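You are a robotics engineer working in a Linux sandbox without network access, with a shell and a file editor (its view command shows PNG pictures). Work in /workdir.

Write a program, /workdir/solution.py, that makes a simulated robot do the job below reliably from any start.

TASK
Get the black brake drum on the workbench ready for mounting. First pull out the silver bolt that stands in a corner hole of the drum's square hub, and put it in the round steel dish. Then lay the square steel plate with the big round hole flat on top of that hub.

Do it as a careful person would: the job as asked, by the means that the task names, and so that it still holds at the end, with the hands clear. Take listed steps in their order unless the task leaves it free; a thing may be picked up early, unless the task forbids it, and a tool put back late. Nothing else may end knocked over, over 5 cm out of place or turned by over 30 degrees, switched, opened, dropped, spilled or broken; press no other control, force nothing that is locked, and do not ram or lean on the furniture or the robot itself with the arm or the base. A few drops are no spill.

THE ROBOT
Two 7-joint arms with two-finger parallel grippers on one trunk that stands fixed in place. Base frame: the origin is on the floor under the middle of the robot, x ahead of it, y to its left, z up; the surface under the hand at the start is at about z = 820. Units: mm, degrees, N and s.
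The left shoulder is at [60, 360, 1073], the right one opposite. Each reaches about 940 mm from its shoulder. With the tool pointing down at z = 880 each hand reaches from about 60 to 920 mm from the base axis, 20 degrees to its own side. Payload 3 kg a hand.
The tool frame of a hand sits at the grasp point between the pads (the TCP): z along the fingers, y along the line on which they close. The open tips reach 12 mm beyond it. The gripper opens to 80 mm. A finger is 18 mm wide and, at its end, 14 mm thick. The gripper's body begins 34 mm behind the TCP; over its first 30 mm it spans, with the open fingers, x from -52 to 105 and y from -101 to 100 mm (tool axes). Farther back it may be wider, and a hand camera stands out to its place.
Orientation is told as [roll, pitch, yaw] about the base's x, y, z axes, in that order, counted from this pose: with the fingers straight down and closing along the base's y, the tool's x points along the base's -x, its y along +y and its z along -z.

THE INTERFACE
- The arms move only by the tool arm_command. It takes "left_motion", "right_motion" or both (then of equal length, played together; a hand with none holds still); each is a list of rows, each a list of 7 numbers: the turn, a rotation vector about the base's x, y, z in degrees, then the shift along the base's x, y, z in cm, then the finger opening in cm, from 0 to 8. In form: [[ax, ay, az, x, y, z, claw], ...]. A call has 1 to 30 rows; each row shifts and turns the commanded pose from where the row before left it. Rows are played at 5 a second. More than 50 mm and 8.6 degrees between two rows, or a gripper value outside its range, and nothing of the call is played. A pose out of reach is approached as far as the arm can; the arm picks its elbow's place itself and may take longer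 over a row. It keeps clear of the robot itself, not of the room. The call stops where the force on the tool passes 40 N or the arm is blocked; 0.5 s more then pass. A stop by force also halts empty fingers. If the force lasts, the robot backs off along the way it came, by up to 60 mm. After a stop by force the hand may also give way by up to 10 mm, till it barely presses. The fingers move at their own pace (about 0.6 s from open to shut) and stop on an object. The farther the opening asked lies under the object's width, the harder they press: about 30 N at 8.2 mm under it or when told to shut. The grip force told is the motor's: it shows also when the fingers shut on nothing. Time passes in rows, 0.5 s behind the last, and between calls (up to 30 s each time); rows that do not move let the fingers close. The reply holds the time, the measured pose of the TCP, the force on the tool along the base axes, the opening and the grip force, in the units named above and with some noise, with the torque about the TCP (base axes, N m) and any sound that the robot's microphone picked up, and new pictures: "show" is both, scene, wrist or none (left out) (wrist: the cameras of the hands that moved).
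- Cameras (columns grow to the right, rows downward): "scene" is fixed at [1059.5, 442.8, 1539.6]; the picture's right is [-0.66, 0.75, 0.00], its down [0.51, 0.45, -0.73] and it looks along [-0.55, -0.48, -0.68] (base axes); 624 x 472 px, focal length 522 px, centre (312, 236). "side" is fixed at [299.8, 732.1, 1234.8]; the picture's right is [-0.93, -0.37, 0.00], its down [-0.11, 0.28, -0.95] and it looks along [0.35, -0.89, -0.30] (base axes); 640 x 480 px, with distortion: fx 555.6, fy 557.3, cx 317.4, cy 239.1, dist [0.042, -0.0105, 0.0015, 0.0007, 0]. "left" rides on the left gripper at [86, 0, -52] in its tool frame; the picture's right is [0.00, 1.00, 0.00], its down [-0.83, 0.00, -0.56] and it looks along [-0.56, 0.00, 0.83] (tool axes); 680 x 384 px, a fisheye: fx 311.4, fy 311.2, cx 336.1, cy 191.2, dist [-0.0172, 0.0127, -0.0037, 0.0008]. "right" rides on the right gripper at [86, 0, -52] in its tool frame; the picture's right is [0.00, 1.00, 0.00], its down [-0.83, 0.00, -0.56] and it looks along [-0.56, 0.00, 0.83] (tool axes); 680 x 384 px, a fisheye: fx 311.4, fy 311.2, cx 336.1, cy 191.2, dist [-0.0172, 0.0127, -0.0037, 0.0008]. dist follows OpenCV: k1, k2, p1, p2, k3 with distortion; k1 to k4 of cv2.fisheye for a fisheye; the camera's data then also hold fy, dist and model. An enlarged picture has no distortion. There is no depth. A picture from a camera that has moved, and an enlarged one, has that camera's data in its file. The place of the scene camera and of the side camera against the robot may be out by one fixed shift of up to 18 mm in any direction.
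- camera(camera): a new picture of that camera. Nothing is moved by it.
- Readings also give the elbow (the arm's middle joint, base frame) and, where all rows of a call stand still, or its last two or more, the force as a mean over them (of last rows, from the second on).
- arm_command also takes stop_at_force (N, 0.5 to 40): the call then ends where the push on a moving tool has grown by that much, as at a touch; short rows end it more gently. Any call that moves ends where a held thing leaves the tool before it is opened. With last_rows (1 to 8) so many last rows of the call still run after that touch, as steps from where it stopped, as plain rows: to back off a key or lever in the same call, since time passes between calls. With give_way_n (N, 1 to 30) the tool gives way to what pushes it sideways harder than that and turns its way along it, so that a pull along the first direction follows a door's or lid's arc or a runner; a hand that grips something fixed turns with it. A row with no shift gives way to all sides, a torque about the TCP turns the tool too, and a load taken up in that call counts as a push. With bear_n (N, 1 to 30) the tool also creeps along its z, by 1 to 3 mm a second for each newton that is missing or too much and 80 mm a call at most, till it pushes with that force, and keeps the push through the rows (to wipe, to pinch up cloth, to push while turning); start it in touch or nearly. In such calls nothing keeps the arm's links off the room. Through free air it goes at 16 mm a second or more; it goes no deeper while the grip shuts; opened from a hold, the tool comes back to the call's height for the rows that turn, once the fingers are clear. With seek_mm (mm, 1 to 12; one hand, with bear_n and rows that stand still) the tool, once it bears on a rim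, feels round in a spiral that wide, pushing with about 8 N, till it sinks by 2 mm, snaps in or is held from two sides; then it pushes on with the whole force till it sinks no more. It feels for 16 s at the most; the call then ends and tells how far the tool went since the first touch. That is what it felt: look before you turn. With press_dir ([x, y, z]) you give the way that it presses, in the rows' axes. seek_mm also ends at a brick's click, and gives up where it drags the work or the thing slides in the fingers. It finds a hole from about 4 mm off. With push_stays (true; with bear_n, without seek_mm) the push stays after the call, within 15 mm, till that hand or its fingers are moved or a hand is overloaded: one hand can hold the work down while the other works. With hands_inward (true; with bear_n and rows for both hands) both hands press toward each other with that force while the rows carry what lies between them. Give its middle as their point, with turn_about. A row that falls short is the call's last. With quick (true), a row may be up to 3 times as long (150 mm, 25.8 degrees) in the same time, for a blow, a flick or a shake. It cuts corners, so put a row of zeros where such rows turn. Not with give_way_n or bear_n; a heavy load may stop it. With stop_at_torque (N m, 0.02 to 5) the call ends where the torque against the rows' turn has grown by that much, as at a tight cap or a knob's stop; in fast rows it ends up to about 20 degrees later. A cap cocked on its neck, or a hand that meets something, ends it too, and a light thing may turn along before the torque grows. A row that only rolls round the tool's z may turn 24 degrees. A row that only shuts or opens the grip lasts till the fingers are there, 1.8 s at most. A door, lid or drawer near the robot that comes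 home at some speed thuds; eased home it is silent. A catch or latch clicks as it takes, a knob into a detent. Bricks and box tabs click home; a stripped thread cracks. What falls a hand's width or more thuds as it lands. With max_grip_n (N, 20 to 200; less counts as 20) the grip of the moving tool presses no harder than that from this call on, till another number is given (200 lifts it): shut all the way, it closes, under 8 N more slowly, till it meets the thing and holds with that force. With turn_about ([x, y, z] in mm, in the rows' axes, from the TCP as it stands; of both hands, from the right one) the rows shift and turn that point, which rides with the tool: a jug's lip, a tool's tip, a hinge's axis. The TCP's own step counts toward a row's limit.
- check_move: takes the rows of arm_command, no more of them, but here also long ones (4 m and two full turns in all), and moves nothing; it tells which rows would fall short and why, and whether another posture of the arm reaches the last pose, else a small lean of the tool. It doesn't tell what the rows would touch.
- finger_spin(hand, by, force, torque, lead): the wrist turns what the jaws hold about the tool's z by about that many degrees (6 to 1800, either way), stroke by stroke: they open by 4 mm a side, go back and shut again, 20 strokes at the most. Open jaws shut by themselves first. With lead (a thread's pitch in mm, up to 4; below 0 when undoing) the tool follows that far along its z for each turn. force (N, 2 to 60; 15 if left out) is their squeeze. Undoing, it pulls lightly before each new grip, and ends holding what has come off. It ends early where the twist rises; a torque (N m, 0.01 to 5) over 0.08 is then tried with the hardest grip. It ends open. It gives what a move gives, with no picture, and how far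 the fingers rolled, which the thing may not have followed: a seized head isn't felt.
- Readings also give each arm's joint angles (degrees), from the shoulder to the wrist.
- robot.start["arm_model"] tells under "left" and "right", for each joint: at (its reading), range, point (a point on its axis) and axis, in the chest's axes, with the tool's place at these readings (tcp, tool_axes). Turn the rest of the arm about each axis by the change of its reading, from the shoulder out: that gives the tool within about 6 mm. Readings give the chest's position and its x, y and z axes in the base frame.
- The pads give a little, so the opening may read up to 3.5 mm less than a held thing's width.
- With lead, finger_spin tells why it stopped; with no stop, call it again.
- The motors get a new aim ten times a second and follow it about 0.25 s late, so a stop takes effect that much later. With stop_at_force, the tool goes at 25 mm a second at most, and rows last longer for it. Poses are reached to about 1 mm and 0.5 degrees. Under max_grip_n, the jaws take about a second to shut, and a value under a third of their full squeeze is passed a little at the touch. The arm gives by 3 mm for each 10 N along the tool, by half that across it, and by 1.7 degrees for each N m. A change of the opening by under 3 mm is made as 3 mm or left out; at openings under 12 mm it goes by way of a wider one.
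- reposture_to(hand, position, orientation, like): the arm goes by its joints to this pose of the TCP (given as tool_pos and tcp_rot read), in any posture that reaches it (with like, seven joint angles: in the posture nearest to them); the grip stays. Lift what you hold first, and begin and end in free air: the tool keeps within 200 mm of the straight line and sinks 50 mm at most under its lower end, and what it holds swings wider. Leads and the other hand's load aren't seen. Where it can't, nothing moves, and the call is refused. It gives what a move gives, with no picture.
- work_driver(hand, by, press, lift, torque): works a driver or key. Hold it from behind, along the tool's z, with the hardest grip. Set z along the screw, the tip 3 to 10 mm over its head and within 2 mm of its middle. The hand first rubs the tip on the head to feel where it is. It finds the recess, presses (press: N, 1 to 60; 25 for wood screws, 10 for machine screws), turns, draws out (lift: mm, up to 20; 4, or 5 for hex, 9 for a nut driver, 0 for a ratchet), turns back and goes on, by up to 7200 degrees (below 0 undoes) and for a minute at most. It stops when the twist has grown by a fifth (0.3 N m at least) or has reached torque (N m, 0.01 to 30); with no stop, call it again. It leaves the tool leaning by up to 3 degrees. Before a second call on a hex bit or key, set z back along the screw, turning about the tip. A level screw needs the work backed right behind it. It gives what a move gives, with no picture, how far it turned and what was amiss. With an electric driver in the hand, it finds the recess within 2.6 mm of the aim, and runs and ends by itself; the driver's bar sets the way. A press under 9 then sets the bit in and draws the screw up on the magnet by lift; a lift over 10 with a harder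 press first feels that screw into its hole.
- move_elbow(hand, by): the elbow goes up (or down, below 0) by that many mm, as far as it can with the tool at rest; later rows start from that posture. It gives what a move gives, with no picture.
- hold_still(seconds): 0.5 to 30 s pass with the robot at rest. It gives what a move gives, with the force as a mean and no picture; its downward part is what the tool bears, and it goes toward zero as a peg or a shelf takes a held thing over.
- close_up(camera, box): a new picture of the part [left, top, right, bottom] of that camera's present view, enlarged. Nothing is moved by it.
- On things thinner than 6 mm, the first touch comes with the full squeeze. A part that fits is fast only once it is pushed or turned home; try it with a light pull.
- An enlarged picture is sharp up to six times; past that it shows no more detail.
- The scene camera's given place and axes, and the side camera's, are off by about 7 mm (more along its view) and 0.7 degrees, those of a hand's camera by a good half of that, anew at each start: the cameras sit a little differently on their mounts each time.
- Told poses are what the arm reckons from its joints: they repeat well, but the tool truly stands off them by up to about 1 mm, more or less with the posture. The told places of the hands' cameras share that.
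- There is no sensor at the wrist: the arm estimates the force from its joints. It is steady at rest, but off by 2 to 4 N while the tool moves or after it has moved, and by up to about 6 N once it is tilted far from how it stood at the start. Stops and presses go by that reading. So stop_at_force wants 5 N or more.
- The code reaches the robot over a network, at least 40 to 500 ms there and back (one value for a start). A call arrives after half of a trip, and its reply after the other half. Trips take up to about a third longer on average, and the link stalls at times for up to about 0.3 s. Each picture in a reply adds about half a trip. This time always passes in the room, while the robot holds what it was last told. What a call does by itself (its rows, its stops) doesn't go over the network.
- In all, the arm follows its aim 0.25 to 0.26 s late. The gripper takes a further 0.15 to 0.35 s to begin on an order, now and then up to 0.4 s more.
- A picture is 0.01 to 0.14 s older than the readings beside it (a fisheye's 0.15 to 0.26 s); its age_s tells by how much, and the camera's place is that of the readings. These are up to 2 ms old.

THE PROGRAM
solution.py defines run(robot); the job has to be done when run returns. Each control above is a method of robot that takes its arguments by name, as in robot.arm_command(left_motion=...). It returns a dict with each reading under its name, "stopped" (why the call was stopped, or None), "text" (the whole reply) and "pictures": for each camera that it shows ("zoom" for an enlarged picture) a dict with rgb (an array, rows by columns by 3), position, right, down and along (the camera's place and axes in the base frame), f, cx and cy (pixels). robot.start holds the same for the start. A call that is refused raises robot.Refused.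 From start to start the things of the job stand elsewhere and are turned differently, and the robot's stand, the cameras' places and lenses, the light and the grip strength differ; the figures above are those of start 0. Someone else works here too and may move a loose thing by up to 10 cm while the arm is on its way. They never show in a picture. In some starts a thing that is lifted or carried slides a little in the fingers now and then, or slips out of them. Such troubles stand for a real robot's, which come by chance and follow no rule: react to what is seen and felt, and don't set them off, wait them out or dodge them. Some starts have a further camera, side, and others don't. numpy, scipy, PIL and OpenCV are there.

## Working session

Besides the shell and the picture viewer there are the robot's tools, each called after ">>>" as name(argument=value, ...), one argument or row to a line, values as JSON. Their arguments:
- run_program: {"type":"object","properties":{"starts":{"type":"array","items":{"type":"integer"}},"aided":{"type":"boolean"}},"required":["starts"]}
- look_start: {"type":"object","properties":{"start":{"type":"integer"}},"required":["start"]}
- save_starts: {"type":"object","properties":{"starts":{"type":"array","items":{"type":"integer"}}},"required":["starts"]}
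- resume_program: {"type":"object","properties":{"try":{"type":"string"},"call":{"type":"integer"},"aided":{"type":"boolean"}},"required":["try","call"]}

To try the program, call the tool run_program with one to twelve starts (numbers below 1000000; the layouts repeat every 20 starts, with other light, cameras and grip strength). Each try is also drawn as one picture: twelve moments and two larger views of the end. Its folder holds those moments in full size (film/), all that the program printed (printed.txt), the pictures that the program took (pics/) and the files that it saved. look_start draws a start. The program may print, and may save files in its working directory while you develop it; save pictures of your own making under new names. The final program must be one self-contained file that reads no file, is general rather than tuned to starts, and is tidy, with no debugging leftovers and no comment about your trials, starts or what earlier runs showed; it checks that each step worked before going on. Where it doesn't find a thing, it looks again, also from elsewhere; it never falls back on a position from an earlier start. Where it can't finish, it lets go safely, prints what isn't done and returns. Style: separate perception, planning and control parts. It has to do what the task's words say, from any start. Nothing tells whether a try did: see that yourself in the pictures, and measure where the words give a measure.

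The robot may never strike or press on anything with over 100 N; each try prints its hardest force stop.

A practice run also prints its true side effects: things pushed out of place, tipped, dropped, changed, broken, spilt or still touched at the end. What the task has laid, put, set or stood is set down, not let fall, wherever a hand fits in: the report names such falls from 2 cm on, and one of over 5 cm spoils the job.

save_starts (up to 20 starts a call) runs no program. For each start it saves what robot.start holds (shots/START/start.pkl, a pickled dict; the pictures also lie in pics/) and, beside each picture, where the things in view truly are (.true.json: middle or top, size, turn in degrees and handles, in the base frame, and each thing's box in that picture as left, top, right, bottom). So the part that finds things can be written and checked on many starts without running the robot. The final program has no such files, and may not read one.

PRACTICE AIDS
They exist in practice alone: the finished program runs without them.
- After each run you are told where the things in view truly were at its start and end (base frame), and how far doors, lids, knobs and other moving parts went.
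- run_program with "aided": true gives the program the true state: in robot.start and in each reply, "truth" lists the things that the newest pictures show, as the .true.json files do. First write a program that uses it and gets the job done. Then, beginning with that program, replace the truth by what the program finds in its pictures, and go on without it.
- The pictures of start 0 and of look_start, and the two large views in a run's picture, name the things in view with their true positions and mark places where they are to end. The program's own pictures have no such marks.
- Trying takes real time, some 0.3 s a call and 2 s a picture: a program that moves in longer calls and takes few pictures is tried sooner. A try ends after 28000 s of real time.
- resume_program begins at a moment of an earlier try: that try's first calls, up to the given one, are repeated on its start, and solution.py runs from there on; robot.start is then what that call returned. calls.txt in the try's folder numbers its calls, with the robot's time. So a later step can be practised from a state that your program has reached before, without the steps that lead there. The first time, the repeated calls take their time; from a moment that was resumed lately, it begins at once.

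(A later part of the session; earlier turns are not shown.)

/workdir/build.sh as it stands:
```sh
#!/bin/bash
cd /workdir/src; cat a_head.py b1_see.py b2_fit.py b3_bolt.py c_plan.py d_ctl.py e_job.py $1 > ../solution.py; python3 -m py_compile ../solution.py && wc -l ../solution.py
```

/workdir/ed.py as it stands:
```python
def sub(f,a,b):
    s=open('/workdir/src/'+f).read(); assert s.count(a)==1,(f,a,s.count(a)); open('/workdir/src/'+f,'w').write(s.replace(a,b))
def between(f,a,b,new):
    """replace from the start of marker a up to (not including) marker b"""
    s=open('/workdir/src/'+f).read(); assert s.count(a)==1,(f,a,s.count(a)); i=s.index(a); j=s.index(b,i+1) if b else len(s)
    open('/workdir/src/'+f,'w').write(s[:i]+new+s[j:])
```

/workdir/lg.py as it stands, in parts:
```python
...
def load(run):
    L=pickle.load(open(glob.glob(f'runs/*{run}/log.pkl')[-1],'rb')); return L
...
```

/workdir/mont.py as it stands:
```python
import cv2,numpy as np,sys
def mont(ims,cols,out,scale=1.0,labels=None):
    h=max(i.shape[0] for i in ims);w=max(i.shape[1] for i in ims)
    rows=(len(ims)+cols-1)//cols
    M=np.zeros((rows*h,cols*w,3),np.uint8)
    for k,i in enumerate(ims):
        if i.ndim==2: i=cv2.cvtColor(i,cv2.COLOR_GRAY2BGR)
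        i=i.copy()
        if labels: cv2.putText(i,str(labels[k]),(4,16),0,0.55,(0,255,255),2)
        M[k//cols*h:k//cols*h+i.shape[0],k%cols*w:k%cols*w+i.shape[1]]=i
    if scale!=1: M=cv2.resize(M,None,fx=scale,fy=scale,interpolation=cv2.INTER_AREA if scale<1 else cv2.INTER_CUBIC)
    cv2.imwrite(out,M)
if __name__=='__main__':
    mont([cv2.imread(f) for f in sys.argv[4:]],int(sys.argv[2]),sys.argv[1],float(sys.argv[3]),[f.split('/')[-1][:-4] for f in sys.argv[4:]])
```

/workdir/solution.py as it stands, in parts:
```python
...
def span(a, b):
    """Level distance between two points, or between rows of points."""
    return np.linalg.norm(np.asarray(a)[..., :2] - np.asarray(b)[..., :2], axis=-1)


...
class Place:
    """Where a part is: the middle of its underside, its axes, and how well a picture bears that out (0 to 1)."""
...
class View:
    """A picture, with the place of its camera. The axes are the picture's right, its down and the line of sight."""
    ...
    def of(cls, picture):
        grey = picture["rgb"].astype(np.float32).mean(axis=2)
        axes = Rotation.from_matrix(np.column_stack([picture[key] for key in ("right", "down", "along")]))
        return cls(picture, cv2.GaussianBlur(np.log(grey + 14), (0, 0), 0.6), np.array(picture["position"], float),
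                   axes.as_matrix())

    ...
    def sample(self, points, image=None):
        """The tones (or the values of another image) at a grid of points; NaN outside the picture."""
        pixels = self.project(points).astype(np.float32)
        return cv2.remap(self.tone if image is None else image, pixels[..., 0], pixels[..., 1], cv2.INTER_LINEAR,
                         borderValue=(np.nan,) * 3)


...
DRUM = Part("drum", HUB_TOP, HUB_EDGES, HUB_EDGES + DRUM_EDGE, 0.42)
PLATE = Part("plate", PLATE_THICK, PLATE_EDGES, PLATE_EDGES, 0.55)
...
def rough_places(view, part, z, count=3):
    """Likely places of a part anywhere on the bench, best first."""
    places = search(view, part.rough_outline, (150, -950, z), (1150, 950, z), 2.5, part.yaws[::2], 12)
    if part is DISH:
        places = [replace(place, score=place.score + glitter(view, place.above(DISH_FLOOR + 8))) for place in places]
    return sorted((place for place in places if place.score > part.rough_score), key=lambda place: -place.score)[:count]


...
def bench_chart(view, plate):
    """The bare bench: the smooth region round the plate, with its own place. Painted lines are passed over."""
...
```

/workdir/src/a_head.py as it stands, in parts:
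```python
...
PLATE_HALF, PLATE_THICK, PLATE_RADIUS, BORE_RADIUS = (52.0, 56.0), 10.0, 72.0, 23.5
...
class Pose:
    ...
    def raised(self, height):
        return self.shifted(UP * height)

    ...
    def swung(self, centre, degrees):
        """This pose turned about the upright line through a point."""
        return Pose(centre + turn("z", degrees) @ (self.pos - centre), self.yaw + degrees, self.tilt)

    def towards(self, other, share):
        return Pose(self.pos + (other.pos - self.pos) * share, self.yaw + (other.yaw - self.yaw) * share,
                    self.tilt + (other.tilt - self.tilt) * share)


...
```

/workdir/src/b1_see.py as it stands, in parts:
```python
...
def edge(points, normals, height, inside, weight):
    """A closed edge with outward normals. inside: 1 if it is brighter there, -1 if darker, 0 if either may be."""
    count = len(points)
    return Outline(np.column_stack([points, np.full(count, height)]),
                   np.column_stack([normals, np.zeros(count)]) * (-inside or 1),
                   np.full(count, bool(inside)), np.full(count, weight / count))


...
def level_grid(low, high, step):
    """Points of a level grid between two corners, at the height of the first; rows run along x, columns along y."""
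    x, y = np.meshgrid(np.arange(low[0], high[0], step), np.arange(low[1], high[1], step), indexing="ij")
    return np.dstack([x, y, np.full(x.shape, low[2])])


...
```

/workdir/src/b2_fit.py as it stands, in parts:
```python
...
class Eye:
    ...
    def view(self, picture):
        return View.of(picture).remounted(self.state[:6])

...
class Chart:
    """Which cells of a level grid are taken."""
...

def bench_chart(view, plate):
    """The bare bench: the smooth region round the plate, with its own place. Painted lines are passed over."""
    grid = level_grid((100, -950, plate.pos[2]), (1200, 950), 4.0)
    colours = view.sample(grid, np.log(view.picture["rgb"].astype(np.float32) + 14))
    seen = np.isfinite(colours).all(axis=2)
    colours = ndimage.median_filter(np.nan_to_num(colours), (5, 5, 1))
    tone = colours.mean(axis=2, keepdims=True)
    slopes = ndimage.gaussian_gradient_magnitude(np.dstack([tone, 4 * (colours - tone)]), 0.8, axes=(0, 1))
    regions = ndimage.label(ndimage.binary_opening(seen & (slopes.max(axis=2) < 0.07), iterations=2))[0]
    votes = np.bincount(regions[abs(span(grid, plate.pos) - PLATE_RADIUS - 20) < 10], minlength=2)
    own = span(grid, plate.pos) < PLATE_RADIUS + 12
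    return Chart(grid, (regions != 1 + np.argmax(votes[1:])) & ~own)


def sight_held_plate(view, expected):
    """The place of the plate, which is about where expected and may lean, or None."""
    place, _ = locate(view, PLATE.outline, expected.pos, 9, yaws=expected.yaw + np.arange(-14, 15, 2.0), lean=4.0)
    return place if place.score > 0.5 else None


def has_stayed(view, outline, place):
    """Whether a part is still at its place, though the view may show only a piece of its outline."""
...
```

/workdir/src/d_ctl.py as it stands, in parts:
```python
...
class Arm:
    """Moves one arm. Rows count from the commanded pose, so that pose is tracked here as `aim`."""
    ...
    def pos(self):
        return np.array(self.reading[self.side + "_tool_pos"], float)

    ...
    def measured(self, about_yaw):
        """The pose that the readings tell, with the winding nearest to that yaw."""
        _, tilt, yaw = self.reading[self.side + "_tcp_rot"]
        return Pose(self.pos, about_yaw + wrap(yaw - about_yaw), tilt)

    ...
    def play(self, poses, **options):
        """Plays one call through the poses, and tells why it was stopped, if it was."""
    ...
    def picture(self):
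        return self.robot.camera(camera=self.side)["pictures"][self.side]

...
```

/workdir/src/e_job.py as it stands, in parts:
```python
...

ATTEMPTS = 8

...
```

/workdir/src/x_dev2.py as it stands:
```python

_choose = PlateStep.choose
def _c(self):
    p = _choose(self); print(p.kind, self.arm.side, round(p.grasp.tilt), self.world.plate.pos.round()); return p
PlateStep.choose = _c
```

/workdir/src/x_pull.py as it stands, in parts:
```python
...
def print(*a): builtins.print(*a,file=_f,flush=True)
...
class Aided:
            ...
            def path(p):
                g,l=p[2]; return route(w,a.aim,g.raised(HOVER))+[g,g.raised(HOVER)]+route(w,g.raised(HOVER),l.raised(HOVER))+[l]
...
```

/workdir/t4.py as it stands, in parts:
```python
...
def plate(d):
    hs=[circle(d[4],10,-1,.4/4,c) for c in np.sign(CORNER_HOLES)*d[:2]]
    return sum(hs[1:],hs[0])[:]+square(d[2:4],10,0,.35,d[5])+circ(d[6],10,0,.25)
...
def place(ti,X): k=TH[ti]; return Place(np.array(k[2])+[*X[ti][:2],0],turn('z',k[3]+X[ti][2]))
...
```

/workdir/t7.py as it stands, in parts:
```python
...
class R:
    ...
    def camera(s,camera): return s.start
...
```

View /tmp/m.png

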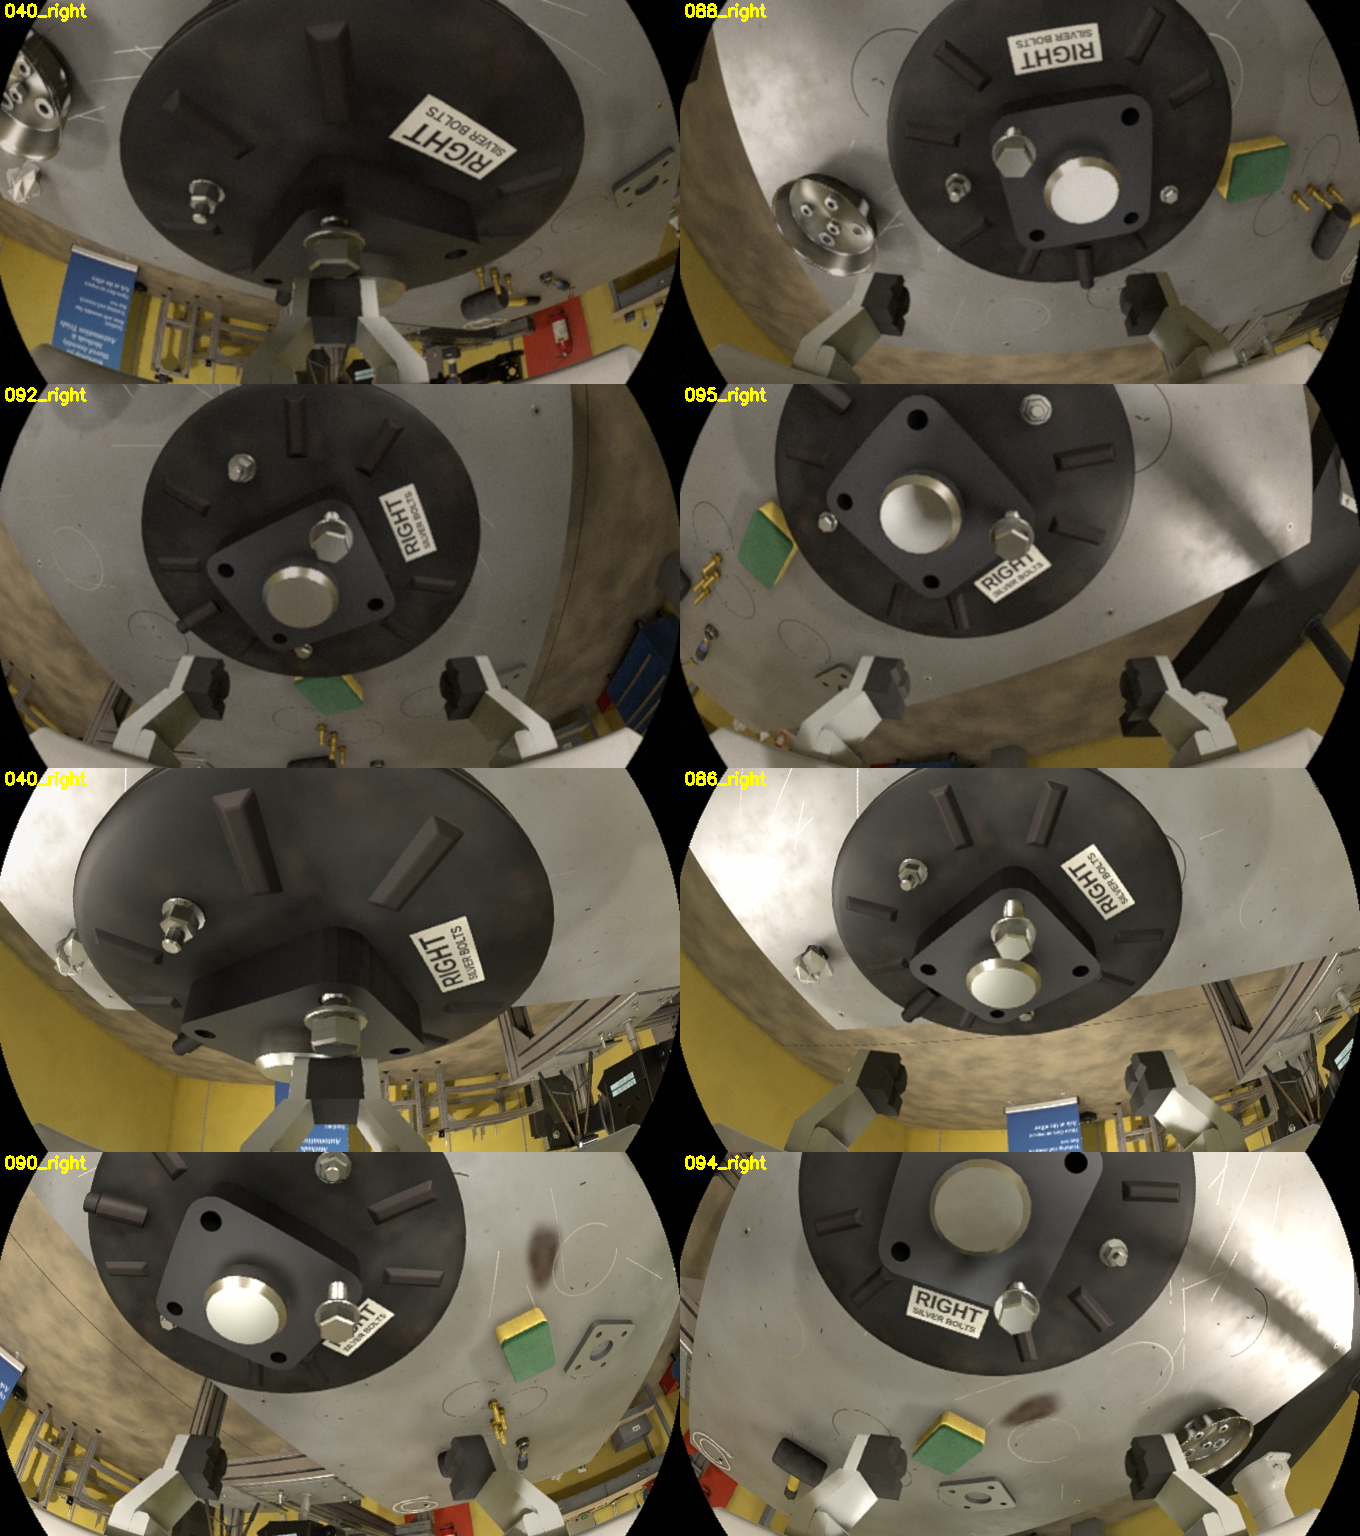

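```bash
cd /workdir && cp solution.py /tmp/solution_v4.py && sed -i 's/^ATTEMPTS = 8/ATTEMPTS = 8/' src/e_job.py && echo 'ATTEMPTS = 3' > src/x_few.py && ./build.sh x_few.py x_dev2.py x_dev.py
```

```text
1809 ../solution.py
```

>>> run_program(
  starts=[96,98,105],
  aided=true,
)

```text
start 96: the program ran to its end; ended at 253 s after 142 calls; force stops 0; side effects: none; picture: runs/033_start96/film.png
truly, at the start (base frame, mm): silver flange bolt middle [651.0, -97.0, 939.0], turned -124.0 degrees; steel parts dish middle [591.0, -362.0, 841.0], turned -111.0 degrees; steel setting plate middle [818.0, 323.0, 825.0], turned -132.0 degrees; right brake drum middle [699.0, -91.0, 888.0], turned -124.0 degrees; nut middle [584.0, -331.0, 838.0], turned -106.0 degrees; washer middle [629.0, -349.0, 835.0], turned -116.0 degrees; nut middle [602.0, -367.0, 838.0], turned -46.0 degrees; nut middle [560.0, -369.0, 838.0], turned -76.0 degrees; washer middle [601.0, -400.0, 835.0], turned -116.0 degrees
truly, at the end (base frame, mm): silver flange bolt middle [543.0, -349.0, 842.0], turned -45.0 degrees; steel parts dish middle [591.0, -362.0, 841.0], turned -111.0 degrees; steel setting plate middle [699.0, -90.0, 947.0], turned 56.0 degrees; right brake drum middle [699.0, -91.0, 888.0], turned -124.0 degrees
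Trouble: the plate is not seen in its place.

start 98: the program ran to its end; ended at 224 s after 139 calls; force stops 0; side effects: none; picture: runs/033_start98/film.png
truly, at the start (base frame, mm): silver flange bolt middle [810.0, -191.0, 939.0], turned 163.0 degrees; steel parts dish middle [489.0, 60.0, 841.0], turned 29.0 degrees; steel setting plate middle [835.0, 247.0, 825.0], turned 113.0 degrees; right brake drum middle [830.0, -236.0, 888.0], turned 163.0 degrees; washer middle [506.0, 96.0, 835.0], turned 24.0 degrees; nut middle [484.0, 71.0, 838.0], turned 94.0 degrees; washer middle [452.0, 75.0, 835.0], turned 24.0 degrees; crumpled paper ball middle [671.0, -461.0, 846.0], turned -135.0 degrees; nut middle [517.0, 45.0, 838.0], turned 64.0 degrees; nut middle [474.0, 32.0, 838.0], turned 34.0 degrees
truly, at the end (base frame, mm): silver flange bolt middle [505.0, 69.0, 842.0], turned -91.0 degrees; steel parts dish middle [489.0, 60.0, 841.0], turned 29.0 degrees; steel setting plate middle [831.0, -237.0, 947.0], turned 163.0 degrees; right brake drum middle [830.0, -236.0, 888.0], turned 163.0 degrees

start 105: the program ran to its end; ended at 392 s after 198 calls; force stops 0; side effects: none; picture: runs/033_start105/film.png
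truly, at the start (base frame, mm): silver flange bolt middle [711.0, -111.0, 939.0], turned -138.0 degrees; steel parts dish middle [532.0, 21.0, 841.0], turned 123.0 degrees; steel setting plate middle [842.0, 377.0, 825.0], turned 160.0 degrees; right brake drum middle [759.0, -116.0, 888.0], turned -137.0 degrees; washer middle [520.0, -17.0, 835.0], turned 118.0 degrees; nut middle [561.0, 9.0, 838.0], turned 128.0 degrees; nut middle [521.0, 16.0, 838.0], turned -172.0 degrees; nut middle [544.0, 51.0, 838.0], turned 158.0 degrees; washer middle [495.0, 35.0, 835.0], turned 118.0 degrees; crumpled paper ball middle [706.0, -426.0, 846.0], turned -135.0 degrees
truly, at the end (base frame, mm): silver flange bolt middle [533.0, 66.0, 842.0], turned 108.0 degrees; steel parts dish middle [532.0, 21.0, 841.0], turned 123.0 degrees; steel setting plate middle [841.0, 375.0, 825.0], turned 166.0 degrees; right brake drum middle [759.0, -116.0, 888.0], turned -137.0 degrees
Trouble: the plate did not come down on the bench.
Trouble: the plate did not come down on the bench.
Trouble: the plate did not come down on the bench.
Not done: the plate does not lie flat on the hub.
```

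View /workdir/runs/032_start105/film.png

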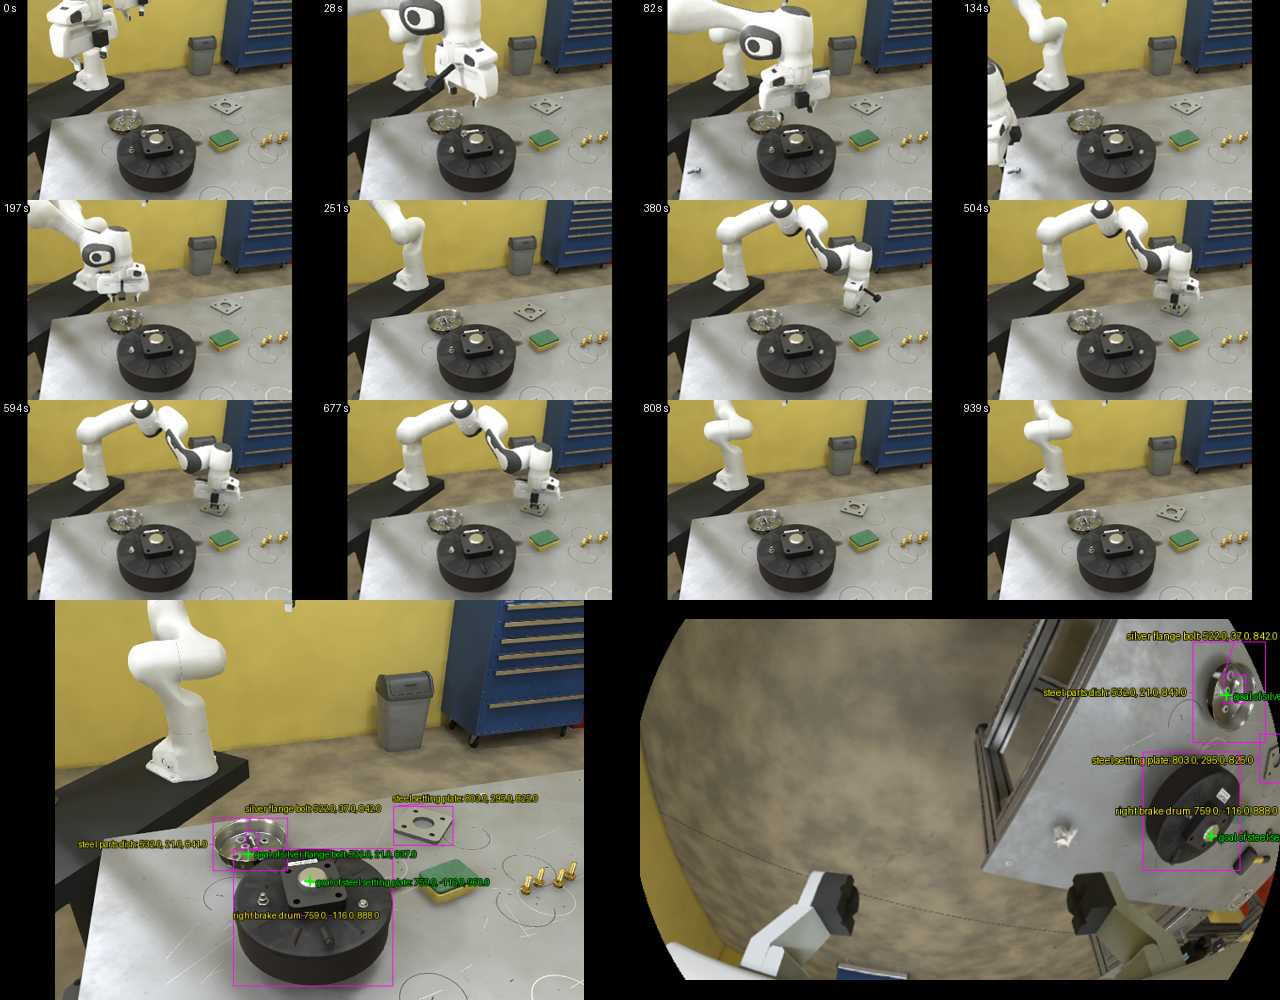

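```bash
cd /workdir && cat build.sh; cat > /tmp/p105.py <<'E'
import sys,json,glob,os,numpy as np
sys.path.insert(0,'/workdir')
from solution import *
from PIL import Image
def pic(f):
    d=json.load(open(f)); d['rgb']=np.array(Image.open(f[:-5]+'.png').convert('RGB')); return d
fs=sorted(glob.glob('runs/033_start105/pics/*.json'))
for f in fs:
    if 'true' in f: continue
    d=json.load(open(f)); print(os.path.basename(f)[:-5],np.round(d['position']).astype(int).tolist(),end='; ')
f=[f for f in fs if 'scene' in f and 'true' not in f][-1]
v=View.of(pic(f)); pl=rough_places(v,PLATE,820.)[0]; print(pl.pos)
ch=bench_chart(v,pl)
im=np.nan_to_num(v.sample(ch.grid,pic(f)['rgb'].astype(np.float32))).astype(np.uint8)
im2=im.copy(); im2[ch.taken]=(im2[ch.taken]*0.5+(127,0,0)).astype(np.uint8)
Image.fromarray(np.vstack([im,im2])[:, ::-1]).resize((475*2,275*4),0).save('/tmp/m.png')
E
python3 /tmp/p105.py
```

```text
#!/bin/bash
cd /workdir/src; cat a_head.py b1_see.py b2_fit.py b3_bolt.py c_plan.py d_ctl.py e_job.py $1 > ../solution.py; python3 -m py_compile ../solution.py && wc -l ../solution.py
000_left [394, 196, 1281]; 000_right [511, -176, 1252]; 000_scene [1074, -622, 1463]; 000_side [1246, 768, 1262]; 006_scene [1074, -622, 1463]; 008_scene [1074, -622, 1463]; 012_right [742, -176, 1104]; 016_right [685, -71, 1104]; 019_right [656, -43, 1174]; 023_right [725, -238, 1173]; 026_right [644, -144, 1112]; 030_right [520, 59, 1111]; 034_right [610, -96, 1040]; 040_right [617, -96, 993]; 056_right [480, 0, 1021]; 062_right [574, 85, 1008]; 067_right [574, 85, 953]; 076_right [471, 96, 985]; 080_right [486, 15, 985]; 084_right [568, 10, 984]; 087_right [592, 90, 984]; 093_scene [1074, -622, 1463]; 094_scene [1074, -622, 1463]; 098_left [778, 297, 990]; 102_left [794, 444, 991]; 108_left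 [754, 374, 941]; 113_left [753, 374, 882]; 118_left [754, 374, 938]; 142_scene [1074, -622, 1463]; 146_left [791, 303, 990]; 150_left [789, 445, 990]; 155_left [838, 460, 941]; 160_left [838, 461, 883]; 164_left [838, 462, 938]; 188_scene [1074, -622, 1463]; 192_left [791, 304, 990]; 195_left [787, 446, 990]; 201_left [836, 462, 941]; 205_left [836, 463, 883]; 210_left [838, 461, 938]; [846.25397154 406.25397154 820.        ]
```

View /tmp/m.png

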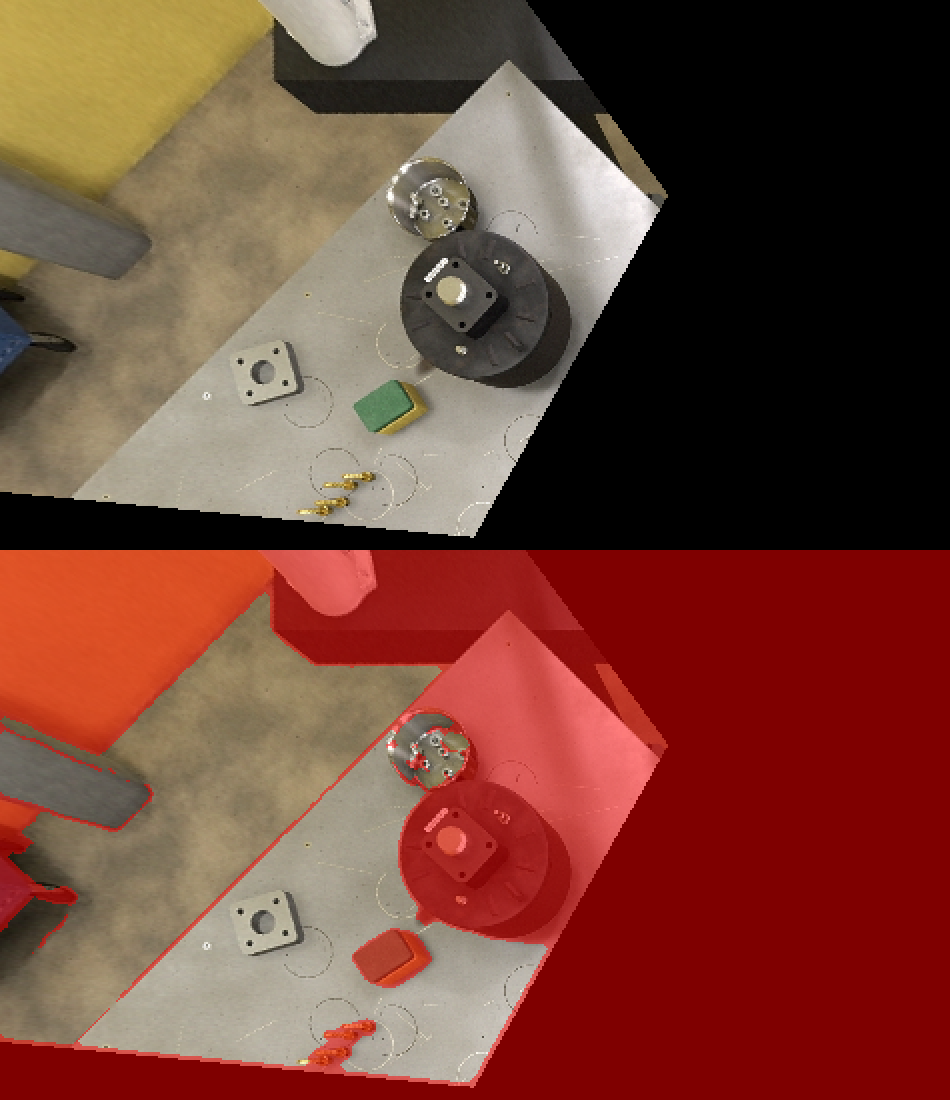

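```bash
cd /workdir && cat > src/x_thread.py <<'E'


def run(robot):
    side = 'right'
    r = robot.start
    def show(tag, r):
        c = robot.camera(camera='scene')
        T = c.get('truth') or []
        T = T['things'] if isinstance(T, dict) else T
        c = robot.camera(camera=side)
        T2 = c.get('truth') or []
        T2 = T2['things'] if isinstance(T2, dict) else T2
        b = [(t['centre'], t['yaw'], t['tilt']) for t in T + T2 if 'silver' in t['name']][:1]
        print(tag, np.round(r[side + '_tool_pos'], 1).tolist(), np.round(r[side + '_tcp_rot'], 1).tolist(), 'f', np.round(r[side + '_wrist_force']).tolist(), 't', r[side + '_ft_torque'], 'w', r[side + '_width'], b, (r.get('stopped') or '')[30:70])
    show('start', r)
    arm = Arm.__new__(Arm)
    arm.robot, arm.side, arm.reading, arm.holds, arm.opening = robot, side, r, None, 0
    arm.aim = arm.measured(0.0); arm.last_held_at = arm.pos
    head = np.array([810.0, -191.5, 960.0])
    if MODE == 'replay':
        g = arm.aim
        for k in range(1, 13):
            arm.play([arm.aim.towards(g.raised(min(19 * k / 8, 19)).swung(head, 5 * k), s) for s in (0.5, 1)], stop_at_force=10.0)
            show(k, arm.reading)
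    else:
        for k in range(8):
            arm.play([arm.aim.swung(head, a) for a in (5, 10)], stop_at_force=10.0)
            show('turn', arm.reading)
            arm.play([arm.aim.raised(a) for a in (1, 2, 3, 4)], stop_at_force=10.0)
            show('  pull', arm.reading)
            if arm.pos[2] > r[side + '_tool_pos'][2] + 8: break
MODE = 'stuck'
E
./build.sh x_thread.py
```

```text
1840 ../solution.py
```

>>> resume_program(
  try="runs/032_start98",
  call=41,
  aided=true,
)

```text
start 98: the program ran to its end; ended at 65 s after 14 calls; force stops 0; side effects: drum right bolt1 is still touched; picture: runs/034_start98/film.png
truly, at the start (base frame, mm): silver flange bolt middle [810.0, -191.0, 939.0], turned 163.0 degrees; steel parts dish middle [489.0, 60.0, 841.0], turned 29.0 degrees; steel setting plate middle [835.0, 247.0, 825.0], turned 113.0 degrees; right brake drum middle [830.0, -236.0, 888.0], turned 163.0 degrees; washer middle [506.0, 96.0, 835.0], turned 24.0 degrees; nut middle [484.0, 71.0, 838.0], turned 94.0 degrees; washer middle [452.0, 75.0, 835.0], turned 24.0 degrees; crumpled paper ball middle [671.0, -461.0, 846.0], turned -135.0 degrees; nut middle [517.0, 45.0, 838.0], turned 64.0 degrees; nut middle [474.0, 32.0, 838.0], turned 34.0 degrees
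truly, at the end (base frame, mm): silver flange bolt middle [809.0, -193.0, 960.0], turned -169.0 degrees; steel parts dish middle [489.0, 60.0, 841.0], turned 29.0 degrees; steel setting plate middle [835.0, 247.0, 825.0], turned 113.0 degrees; right brake drum middle [830.0, -236.0, 888.0], turned 163.0 degrees; sponge middle [877.0, 85.0, 836.0]; crumpled paper ball middle [671.0, -461.0, 846.0], turned -135.0 degrees; nut middle [517.0, 45.0, 838.0], turned 64.0 degrees; yellow flange bolt middle [1009.0, 144.0, 840.0], turned -24.0 degrees; nut middle [474.0, 32.0, 838.0], turned 34.0 degrees; nut middle [484.0, 71.0, 838.0], turned 94.0 degrees; washer middle [506.0, 96.0, 835.0], turned 24.0 degrees
start [807.1, -191.3, 983.1] [-0.1, -20.0, -7.2] f [-4.0, -0.0, -6.0] t [-0.08, 0.18, 0.04] w 13.7 [([810.0, -192.0, 952.0], 171.0, 0)]  the force on the tool changed by as muc
turn [807.0, -191.6, 983.1] [0.0, -20.1, 2.8] f [-4.0, 1.0, -6.0] t [0.03, 0.15, 0.06] w 13.7 [([810.0, -192.0, 952.0], -179.0, 0)] 
  pull [807.1, -191.6, 983.1] [-0.1, -20.0, 2.8] f [-3.0, 1.0, -12.0] t [0.03, 0.07, 0.05] w 13.7 [([810.0, -192.0, 952.0], -179.0, 0)] 
turn [808.0, -192.4, 988.8] [0.0, -19.9, 12.7] f [0.0, -0.0, -0.0] t [-0.1, 0.02, 0.07] w 13.7 [([810.0, -193.0, 956.0], -169.0, 1)] 
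  pull [807.2, -192.4, 992.0] [0.0, -19.8, 12.7] f [-0.0, -0.0, -2.0] t [-0.01, -0.11, 0.03] w 13.7 [([809.0, -193.0, 960.0], -169.0, 1)]
```

```bash
cd /workdir && sed -i "s/^MODE = 'stuck'/MODE = 'replay'/" src/x_thread.py && ./build.sh x_thread.py
```

```text
1840 ../solution.py
```

>>> resume_program(
  try="runs/032_start98",
  call=37,
  aided=true,
)

```text
start 98: the program ran to its end; ended at 69 s after 38 calls; force stops 0; side effects: drum right bolt1 is still touched; picture: runs/035_start98/film.png
truly, at the start (base frame, mm): silver flange bolt middle [810.0, -191.0, 939.0], turned 163.0 degrees; steel parts dish middle [489.0, 60.0, 841.0], turned 29.0 degrees; steel setting plate middle [835.0, 247.0, 825.0], turned 113.0 degrees; right brake drum middle [830.0, -236.0, 888.0], turned 163.0 degrees; washer middle [506.0, 96.0, 835.0], turned 24.0 degrees; nut middle [484.0, 71.0, 838.0], turned 94.0 degrees; washer middle [452.0, 75.0, 835.0], turned 24.0 degrees; crumpled paper ball middle [671.0, -461.0, 846.0], turned -135.0 degrees; nut middle [517.0, 45.0, 838.0], turned 64.0 degrees; nut middle [474.0, 32.0, 838.0], turned 34.0 degrees
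truly, at the end (base frame, mm): silver flange bolt middle [810.0, -192.0, 957.0], turned -145.0 degrees; steel parts dish middle [489.0, 60.0, 841.0], turned 29.0 degrees; steel setting plate middle [835.0, 247.0, 825.0], turned 113.0 degrees; right brake drum middle [830.0, -236.0, 888.0], turned 163.0 degrees; sponge middle [877.0, 85.0, 836.0]; crumpled paper ball middle [671.0, -461.0, 846.0], turned -135.0 degrees; nut middle [517.0, 45.0, 838.0], turned 64.0 degrees; yellow flange bolt middle [1009.0, 144.0, 840.0], turned -24.0 degrees; nut middle [474.0, 32.0, 838.0], turned 34.0 degrees; nut middle [484.0, 71.0, 838.0], turned 94.0 degrees; washer middle [506.0, 96.0, 835.0], turned 24.0 degrees
start [807.7, -189.2, 965.8] [-0.1, -20.1, -47.2] f [0.0, -1.0, 1.0] t [-0.09, 0.1, 0.17] w 15.5 [([810.0, -191.0, 939.0], 163.0, 0)] 
1 [807.6, -189.1, 967.7] [-0.2, -20.1, -42.5] f [2.0, -1.0, -1.0] t [0.04, 0.1, 0.05] w 15.5 [([809.0, -191.0, 942.0], 168.0, 0)] 
2 [806.7, -189.9, 969.5] [-0.1, -19.7, -37.5] f [2.0, -1.0, -0.0] t [0.09, 0.06, 0.12] w 15.5 [([809.0, -192.0, 943.0], 173.0, 0)] 
3 [806.6, -189.9, 973.0] [-0.1, -19.9, -32.3] f [1.0, -1.0, -1.0] t [0.1, -0.06, -0.12] w 15.5 [([809.0, -192.0, 947.0], 178.0, 0)] 
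4 [807.1, -190.3, 977.2] [-0.2, -19.9, -27.8] f [1.0, -0.0, -1.0] t [-0.11, 0.02, -0.07] w 15.5 [([810.0, -192.0, 952.0], -178.0, 0)]  the force on the tool changed by as muc
5 [806.6, -190.3, 977.2] [-0.1, -19.9, -22.2] f [3.0, -2.0, -1.0] t [-0.19, 0.03, -0.2] w 15.5 [([810.0, -192.0, 952.0], -176.0, 0)] 
6 [806.4, -190.2, 978.8] [-0.1, -19.9, -17.0] f [0.0, -1.0, 0.0] t [0.03, 0.1, 0.05] w 15.5 [([810.0, -192.0, 952.0], -175.0, 1)] 
7 [806.6, -190.6, 981.7] [-0.2, -20.0, -11.5] f [0.0, -0.0, -1.0] t [-0.09, 0.02, -0.06] w 15.5 [([810.0, -192.0, 955.0], -170.0, 1)] 
8 [805.9, -190.2, 983.7] [-0.2, -20.0, -6.8] f [-0.0, -1.0, -2.0] t [-0.06, 0.01, 0.11] w 15.5 [([809.0, -192.0, 957.0], -165.0, 1)] 
9 [806.4, -191.3, 984.8] [0.1, -20.4, -1.9] f [0.0, -0.0, -1.0] t [-0.14, -0.08, 0.02] w 15.5 [([810.0, -192.0, 958.0], -160.0, 1)] 
10 [806.3, -191.6, 984.4] [0.0, -20.3, 3.2] f [-0.0, 0.0, 0.0] t [-0.09, -0.01, 0.0] w 15.5 [([810.0, -193.0, 957.0], -155.0, 1)] 
11 [806.5, -192.0, 984.0] [0.3, -20.1, 8.2] f [-1.0, 0.0, -0.0] t [-0.1, 0.02, 0.11] w 15.5 [([810.0, -192.0, 957.0], -150.0, 1)] 
12 [806.4, -191.7, 984.0] [0.0, -20.2, 13.1] f [-1.0, 1.0, -1.0] t [-0.17, -0.06, 0.03] w 15.5 [([810.0, -192.0, 957.0], -145.0, 1)]
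```

>>> resume_program(
  try="runs/032_start96",
  call=43,
  aided=true,
)

```text
start 96: the program ran to its end; ended at 93 s after 38 calls; force stops 0; side effects: none; picture: runs/036_start96/film.png
truly, at the start (base frame, mm): silver flange bolt middle [651.0, -97.0, 939.0], turned -124.0 degrees; steel parts dish middle [591.0, -362.0, 841.0], turned -111.0 degrees; steel setting plate middle [818.0, 323.0, 825.0], turned -132.0 degrees; right brake drum middle [699.0, -91.0, 888.0], turned -124.0 degrees; nut middle [584.0, -331.0, 838.0], turned -106.0 degrees; washer middle [629.0, -349.0, 835.0], turned -116.0 degrees; nut middle [602.0, -367.0, 838.0], turned -46.0 degrees; nut middle [560.0, -369.0, 838.0], turned -76.0 degrees; washer middle [601.0, -400.0, 835.0], turned -116.0 degrees
truly, at the end (base frame, mm): silver flange bolt middle [652.0, -98.0, 952.0], turned -106.0 degrees; steel parts dish middle [591.0, -362.0, 841.0], turned -111.0 degrees; steel setting plate middle [818.0, 323.0, 825.0], turned -132.0 degrees; right brake drum middle [699.0, -91.0, 888.0], turned -124.0 degrees; washer middle [629.0, -349.0, 835.0], turned -116.0 degrees; nut middle [584.0, -331.0, 838.0], turned -106.0 degrees; nut middle [602.0, -367.0, 838.0], turned -46.0 degrees; nut middle [560.0, -369.0, 838.0], turned -76.0 degrees; washer middle [601.0, -400.0, 835.0], turned -116.0 degrees; crumpled paper ball middle [706.0, -497.0, 846.0], turned -135.0 degrees
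start [648.9, -98.6, 1022.0] [0.4, -20.2, 33.9] f [1.0, -1.0, -0.0] t [0.17, 0.07, -0.07] w 0.0 [([652.0, -98.0, 952.0], -106.0, 0)] 
1 [641.7, -113.2, 1024.4] [0.4, -20.3, 38.8] f [2.0, -0.0, 0.0] t [0.15, 0.2, 0.09] w 0.0 [([652.0, -98.0, 952.0], -106.0, 0)] 
2 [635.9, -128.1, 1026.7] [0.3, -20.4, 43.9] f [2.0, 1.0, -0.0] t [0.06, 0.22, 0.05] w 0.0 [([652.0, -98.0, 952.0], -106.0, 0)] 
3 [630.8, -143.5, 1028.8] [0.3, -20.4, 48.7] f [1.0, 0.0, -1.0] t [0.13, 0.2, -0.05] w 0.0 [([652.0, -98.0, 952.0], -106.0, 0)] 
4 [627.0, -159.7, 1030.8] [0.3, -20.4, 54.0] f [1.0, 0.0, -1.0] t [-0.11, 0.05, -0.03] w 0.0 [([652.0, -98.0, 952.0], -106.0, 0)] 
5 [624.7, -175.2, 1033.6] [0.2, -20.5, 58.6] f [1.0, -0.0, 0.0] t [0.02, 0.22, 0.09] w 0.0 [([652.0, -98.0, 952.0], -106.0, 0)] 
6 [623.8, -191.5, 1035.6] [0.3, -20.2, 63.7] f [2.0, -0.0, 0.0] t [0.03, 0.35, 0.02] w 0.0 [([652.0, -98.0, 952.0], -106.0, 0)] 
7 [625.0, -208.3, 1038.1] [0.5, -20.4, 68.7] f [2.0, 1.0, -1.0] t [0.18, 0.17, 0.07] w 0.0 [([652.0, -98.0, 952.0], -106.0, 0)] 
8 [627.4, -224.5, 1041.0] [0.4, -20.4, 73.6] f [1.0, 0.0, 1.0] t [0.11, 0.13, 0.07] w 0.0 [([652.0, -98.0, 952.0], -106.0, 0)] 
9 [631.0, -239.8, 1040.4] [0.4, -20.3, 78.8] f [2.0, 1.0, 0.0] t [-0.04, 0.24, 0.12] w 0.0 [([652.0, -98.0, 952.0], -106.0, 0)] 
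10 [635.1, -255.4, 1040.7] [0.3, -20.2, 83.9] f [0.0, 0.0, 1.0] t [-0.03, 0.23, 0.04] w 0.0 [([652.0, -98.0, 952.0], -106.0, 0)] 
11 [641.6, -270.4, 1040.8] [0.2, -20.2, 88.8] f [1.0, -0.0, -0.0] t [0.05, 0.2, 0.15] w 0.0 [([652.0, -98.0, 952.0], -106.0, 0)] 
12 [649.7, -284.9, 1040.8] [0.3, -20.4, 93.8] f [0.0, -1.0, 1.0] t [0.05, 0.12, -0.09] w 0.0 [([652.0, -98.0, 952.0], -106.0, 0)]
```

```bash
cd /workdir && ./build.sh && cat > /tmp/collect.py <<'E'
import sys,json,glob,os,pickle,numpy as np
sys.path.insert(0,'/workdir')
from solution import *
from PIL import Image
def pic(f):
    d=json.load(open(f)); d['rgb']=np.array(Image.open(f[:-5]+'.png').convert('RGB')); return d
out={}
for run in sorted(glob.glob('runs/02[68]_*')+glob.glob('runs/03[02]_*')):
    fs=[f for f in sorted(glob.glob(run+'/pics/*_scene.json')) if not os.path.basename(f).startswith('000')]
    if not fs: continue
    p=pic(fs[0]); ps=rough_places(View.of(p),PLATE,820.)
    ds=rough_places(View.of(p),DRUM,820.)
    ps=[q for q in ps if span(q.pos,ds[0].pos)>60]
    if ps: out[run.split('start')[1]]=(p,ps[0].pos,ds[0].pos)
pickle.dump(out,open('/tmp/scenes.pkl','wb')); print(len(out))
E
python3 /tmp/collect.py; ls shots | wc -l; cat > /tmp/bc.py <<'E'
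import sys,pickle,numpy as np,cv2
sys.path.insert(0,'/workdir')
from solution import *
from mont import mont
S=pickle.load(open('/tmp/scenes.pkl','rb'))
ims=[]
for k,(p,pos,_) in S.items():
    v=View.of(p); ch=bench_chart(v,Place(pos))
    im=np.nan_to_num(v.sample(ch.grid,p['rgb'].astype(np.float32))).astype(np.uint8)[...,::-1].copy()
    im[~ch.taken]=(im[~ch.taken]*0.5+(0,127,0)).astype(np.uint8)
    ims.append(im[:,::-1])
mont(ims,6,'/tmp/m.png',0.55,list(S))
E
python3 /tmp/bc.py
```

```text
1808 ../solution.py
44
60
```

View /tmp/m.png

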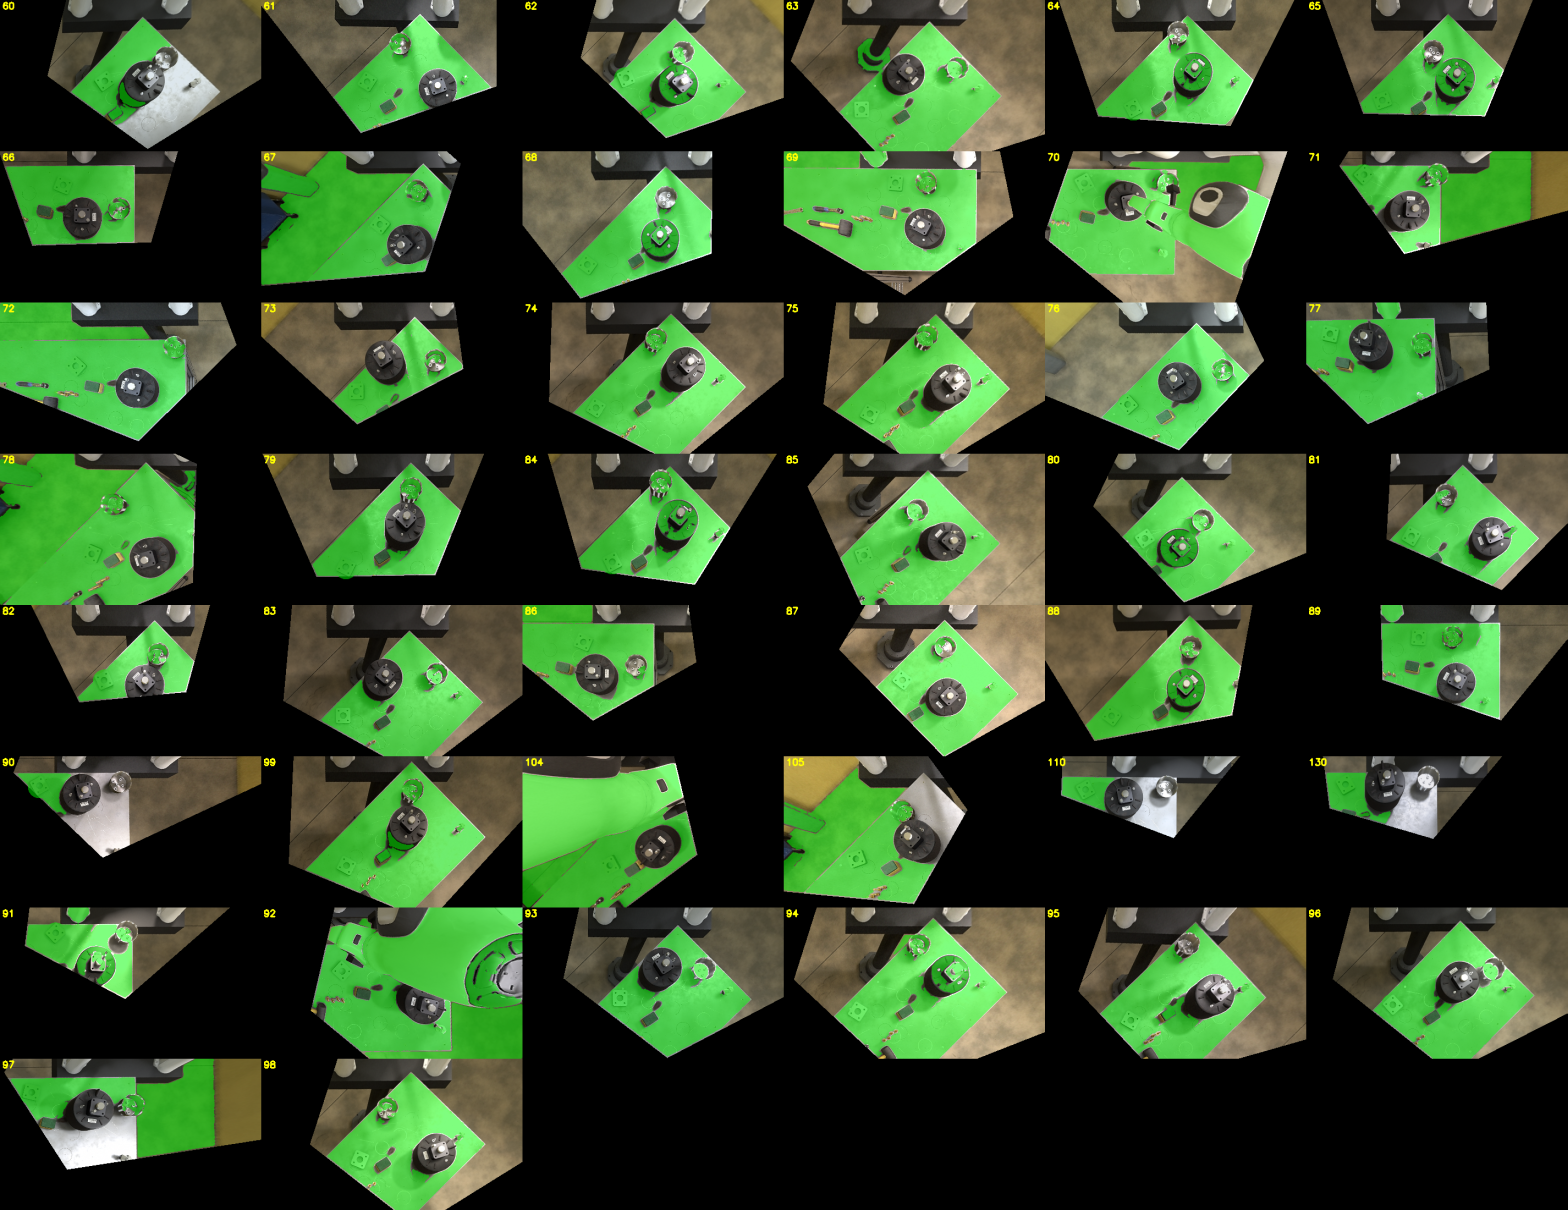

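```bash
cd /workdir && python3 - <<'E'
from ed import *
between('b2_fit.py','def bench_chart(view, plate):','def sight_held_plate','''def bench_chart(view, plate):
    """The bare bench: the smooth region of one tint round the plate, with the plate's own place.

    Painted lines are passed over. The region does not spread through narrow gaps, such as faint bits of an edge.
    """
    grid = level_grid((100, -950, plate.pos[2]), (1200, 950), 4.0)
    colours = view.sample(grid, np.log(view.picture["rgb"].astype(np.float32) + 14))
    seen = np.isfinite(colours).all(axis=2)
    colours = ndimage.median_filter(np.nan_to_num(colours), (5, 5, 1))
    tone = colours.mean(axis=2, keepdims=True)
    tint = colours - tone
    slopes = ndimage.gaussian_gradient_magnitude(np.dstack([tone, 4 * tint]), 0.8, axes=(0, 1))
    round_plate = seen & (abs(span(grid, plate.pos) - PLATE_RADIUS - 35) < 25)
    smooth = seen & (slopes.max(axis=2) < 0.07) & (abs(tint - np.median(tint[round_plate], axis=0)).max(axis=2) < 0.07)
    cores = ndimage.label(ndimage.distance_transform_edt(smooth) > 5)[0]
    votes = np.bincount(cores[round_plate], minlength=2)
    bare = ndimage.binary_dilation(cores == 1 + np.argmax(votes[1:]), iterations=8, mask=smooth)
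    return Chart(grid, ~bare & (span(grid, plate.pos) > PLATE_RADIUS + 12))


''')
E
./build.sh && python3 /tmp/bc.py
```

```text
1814 ../solution.py
```

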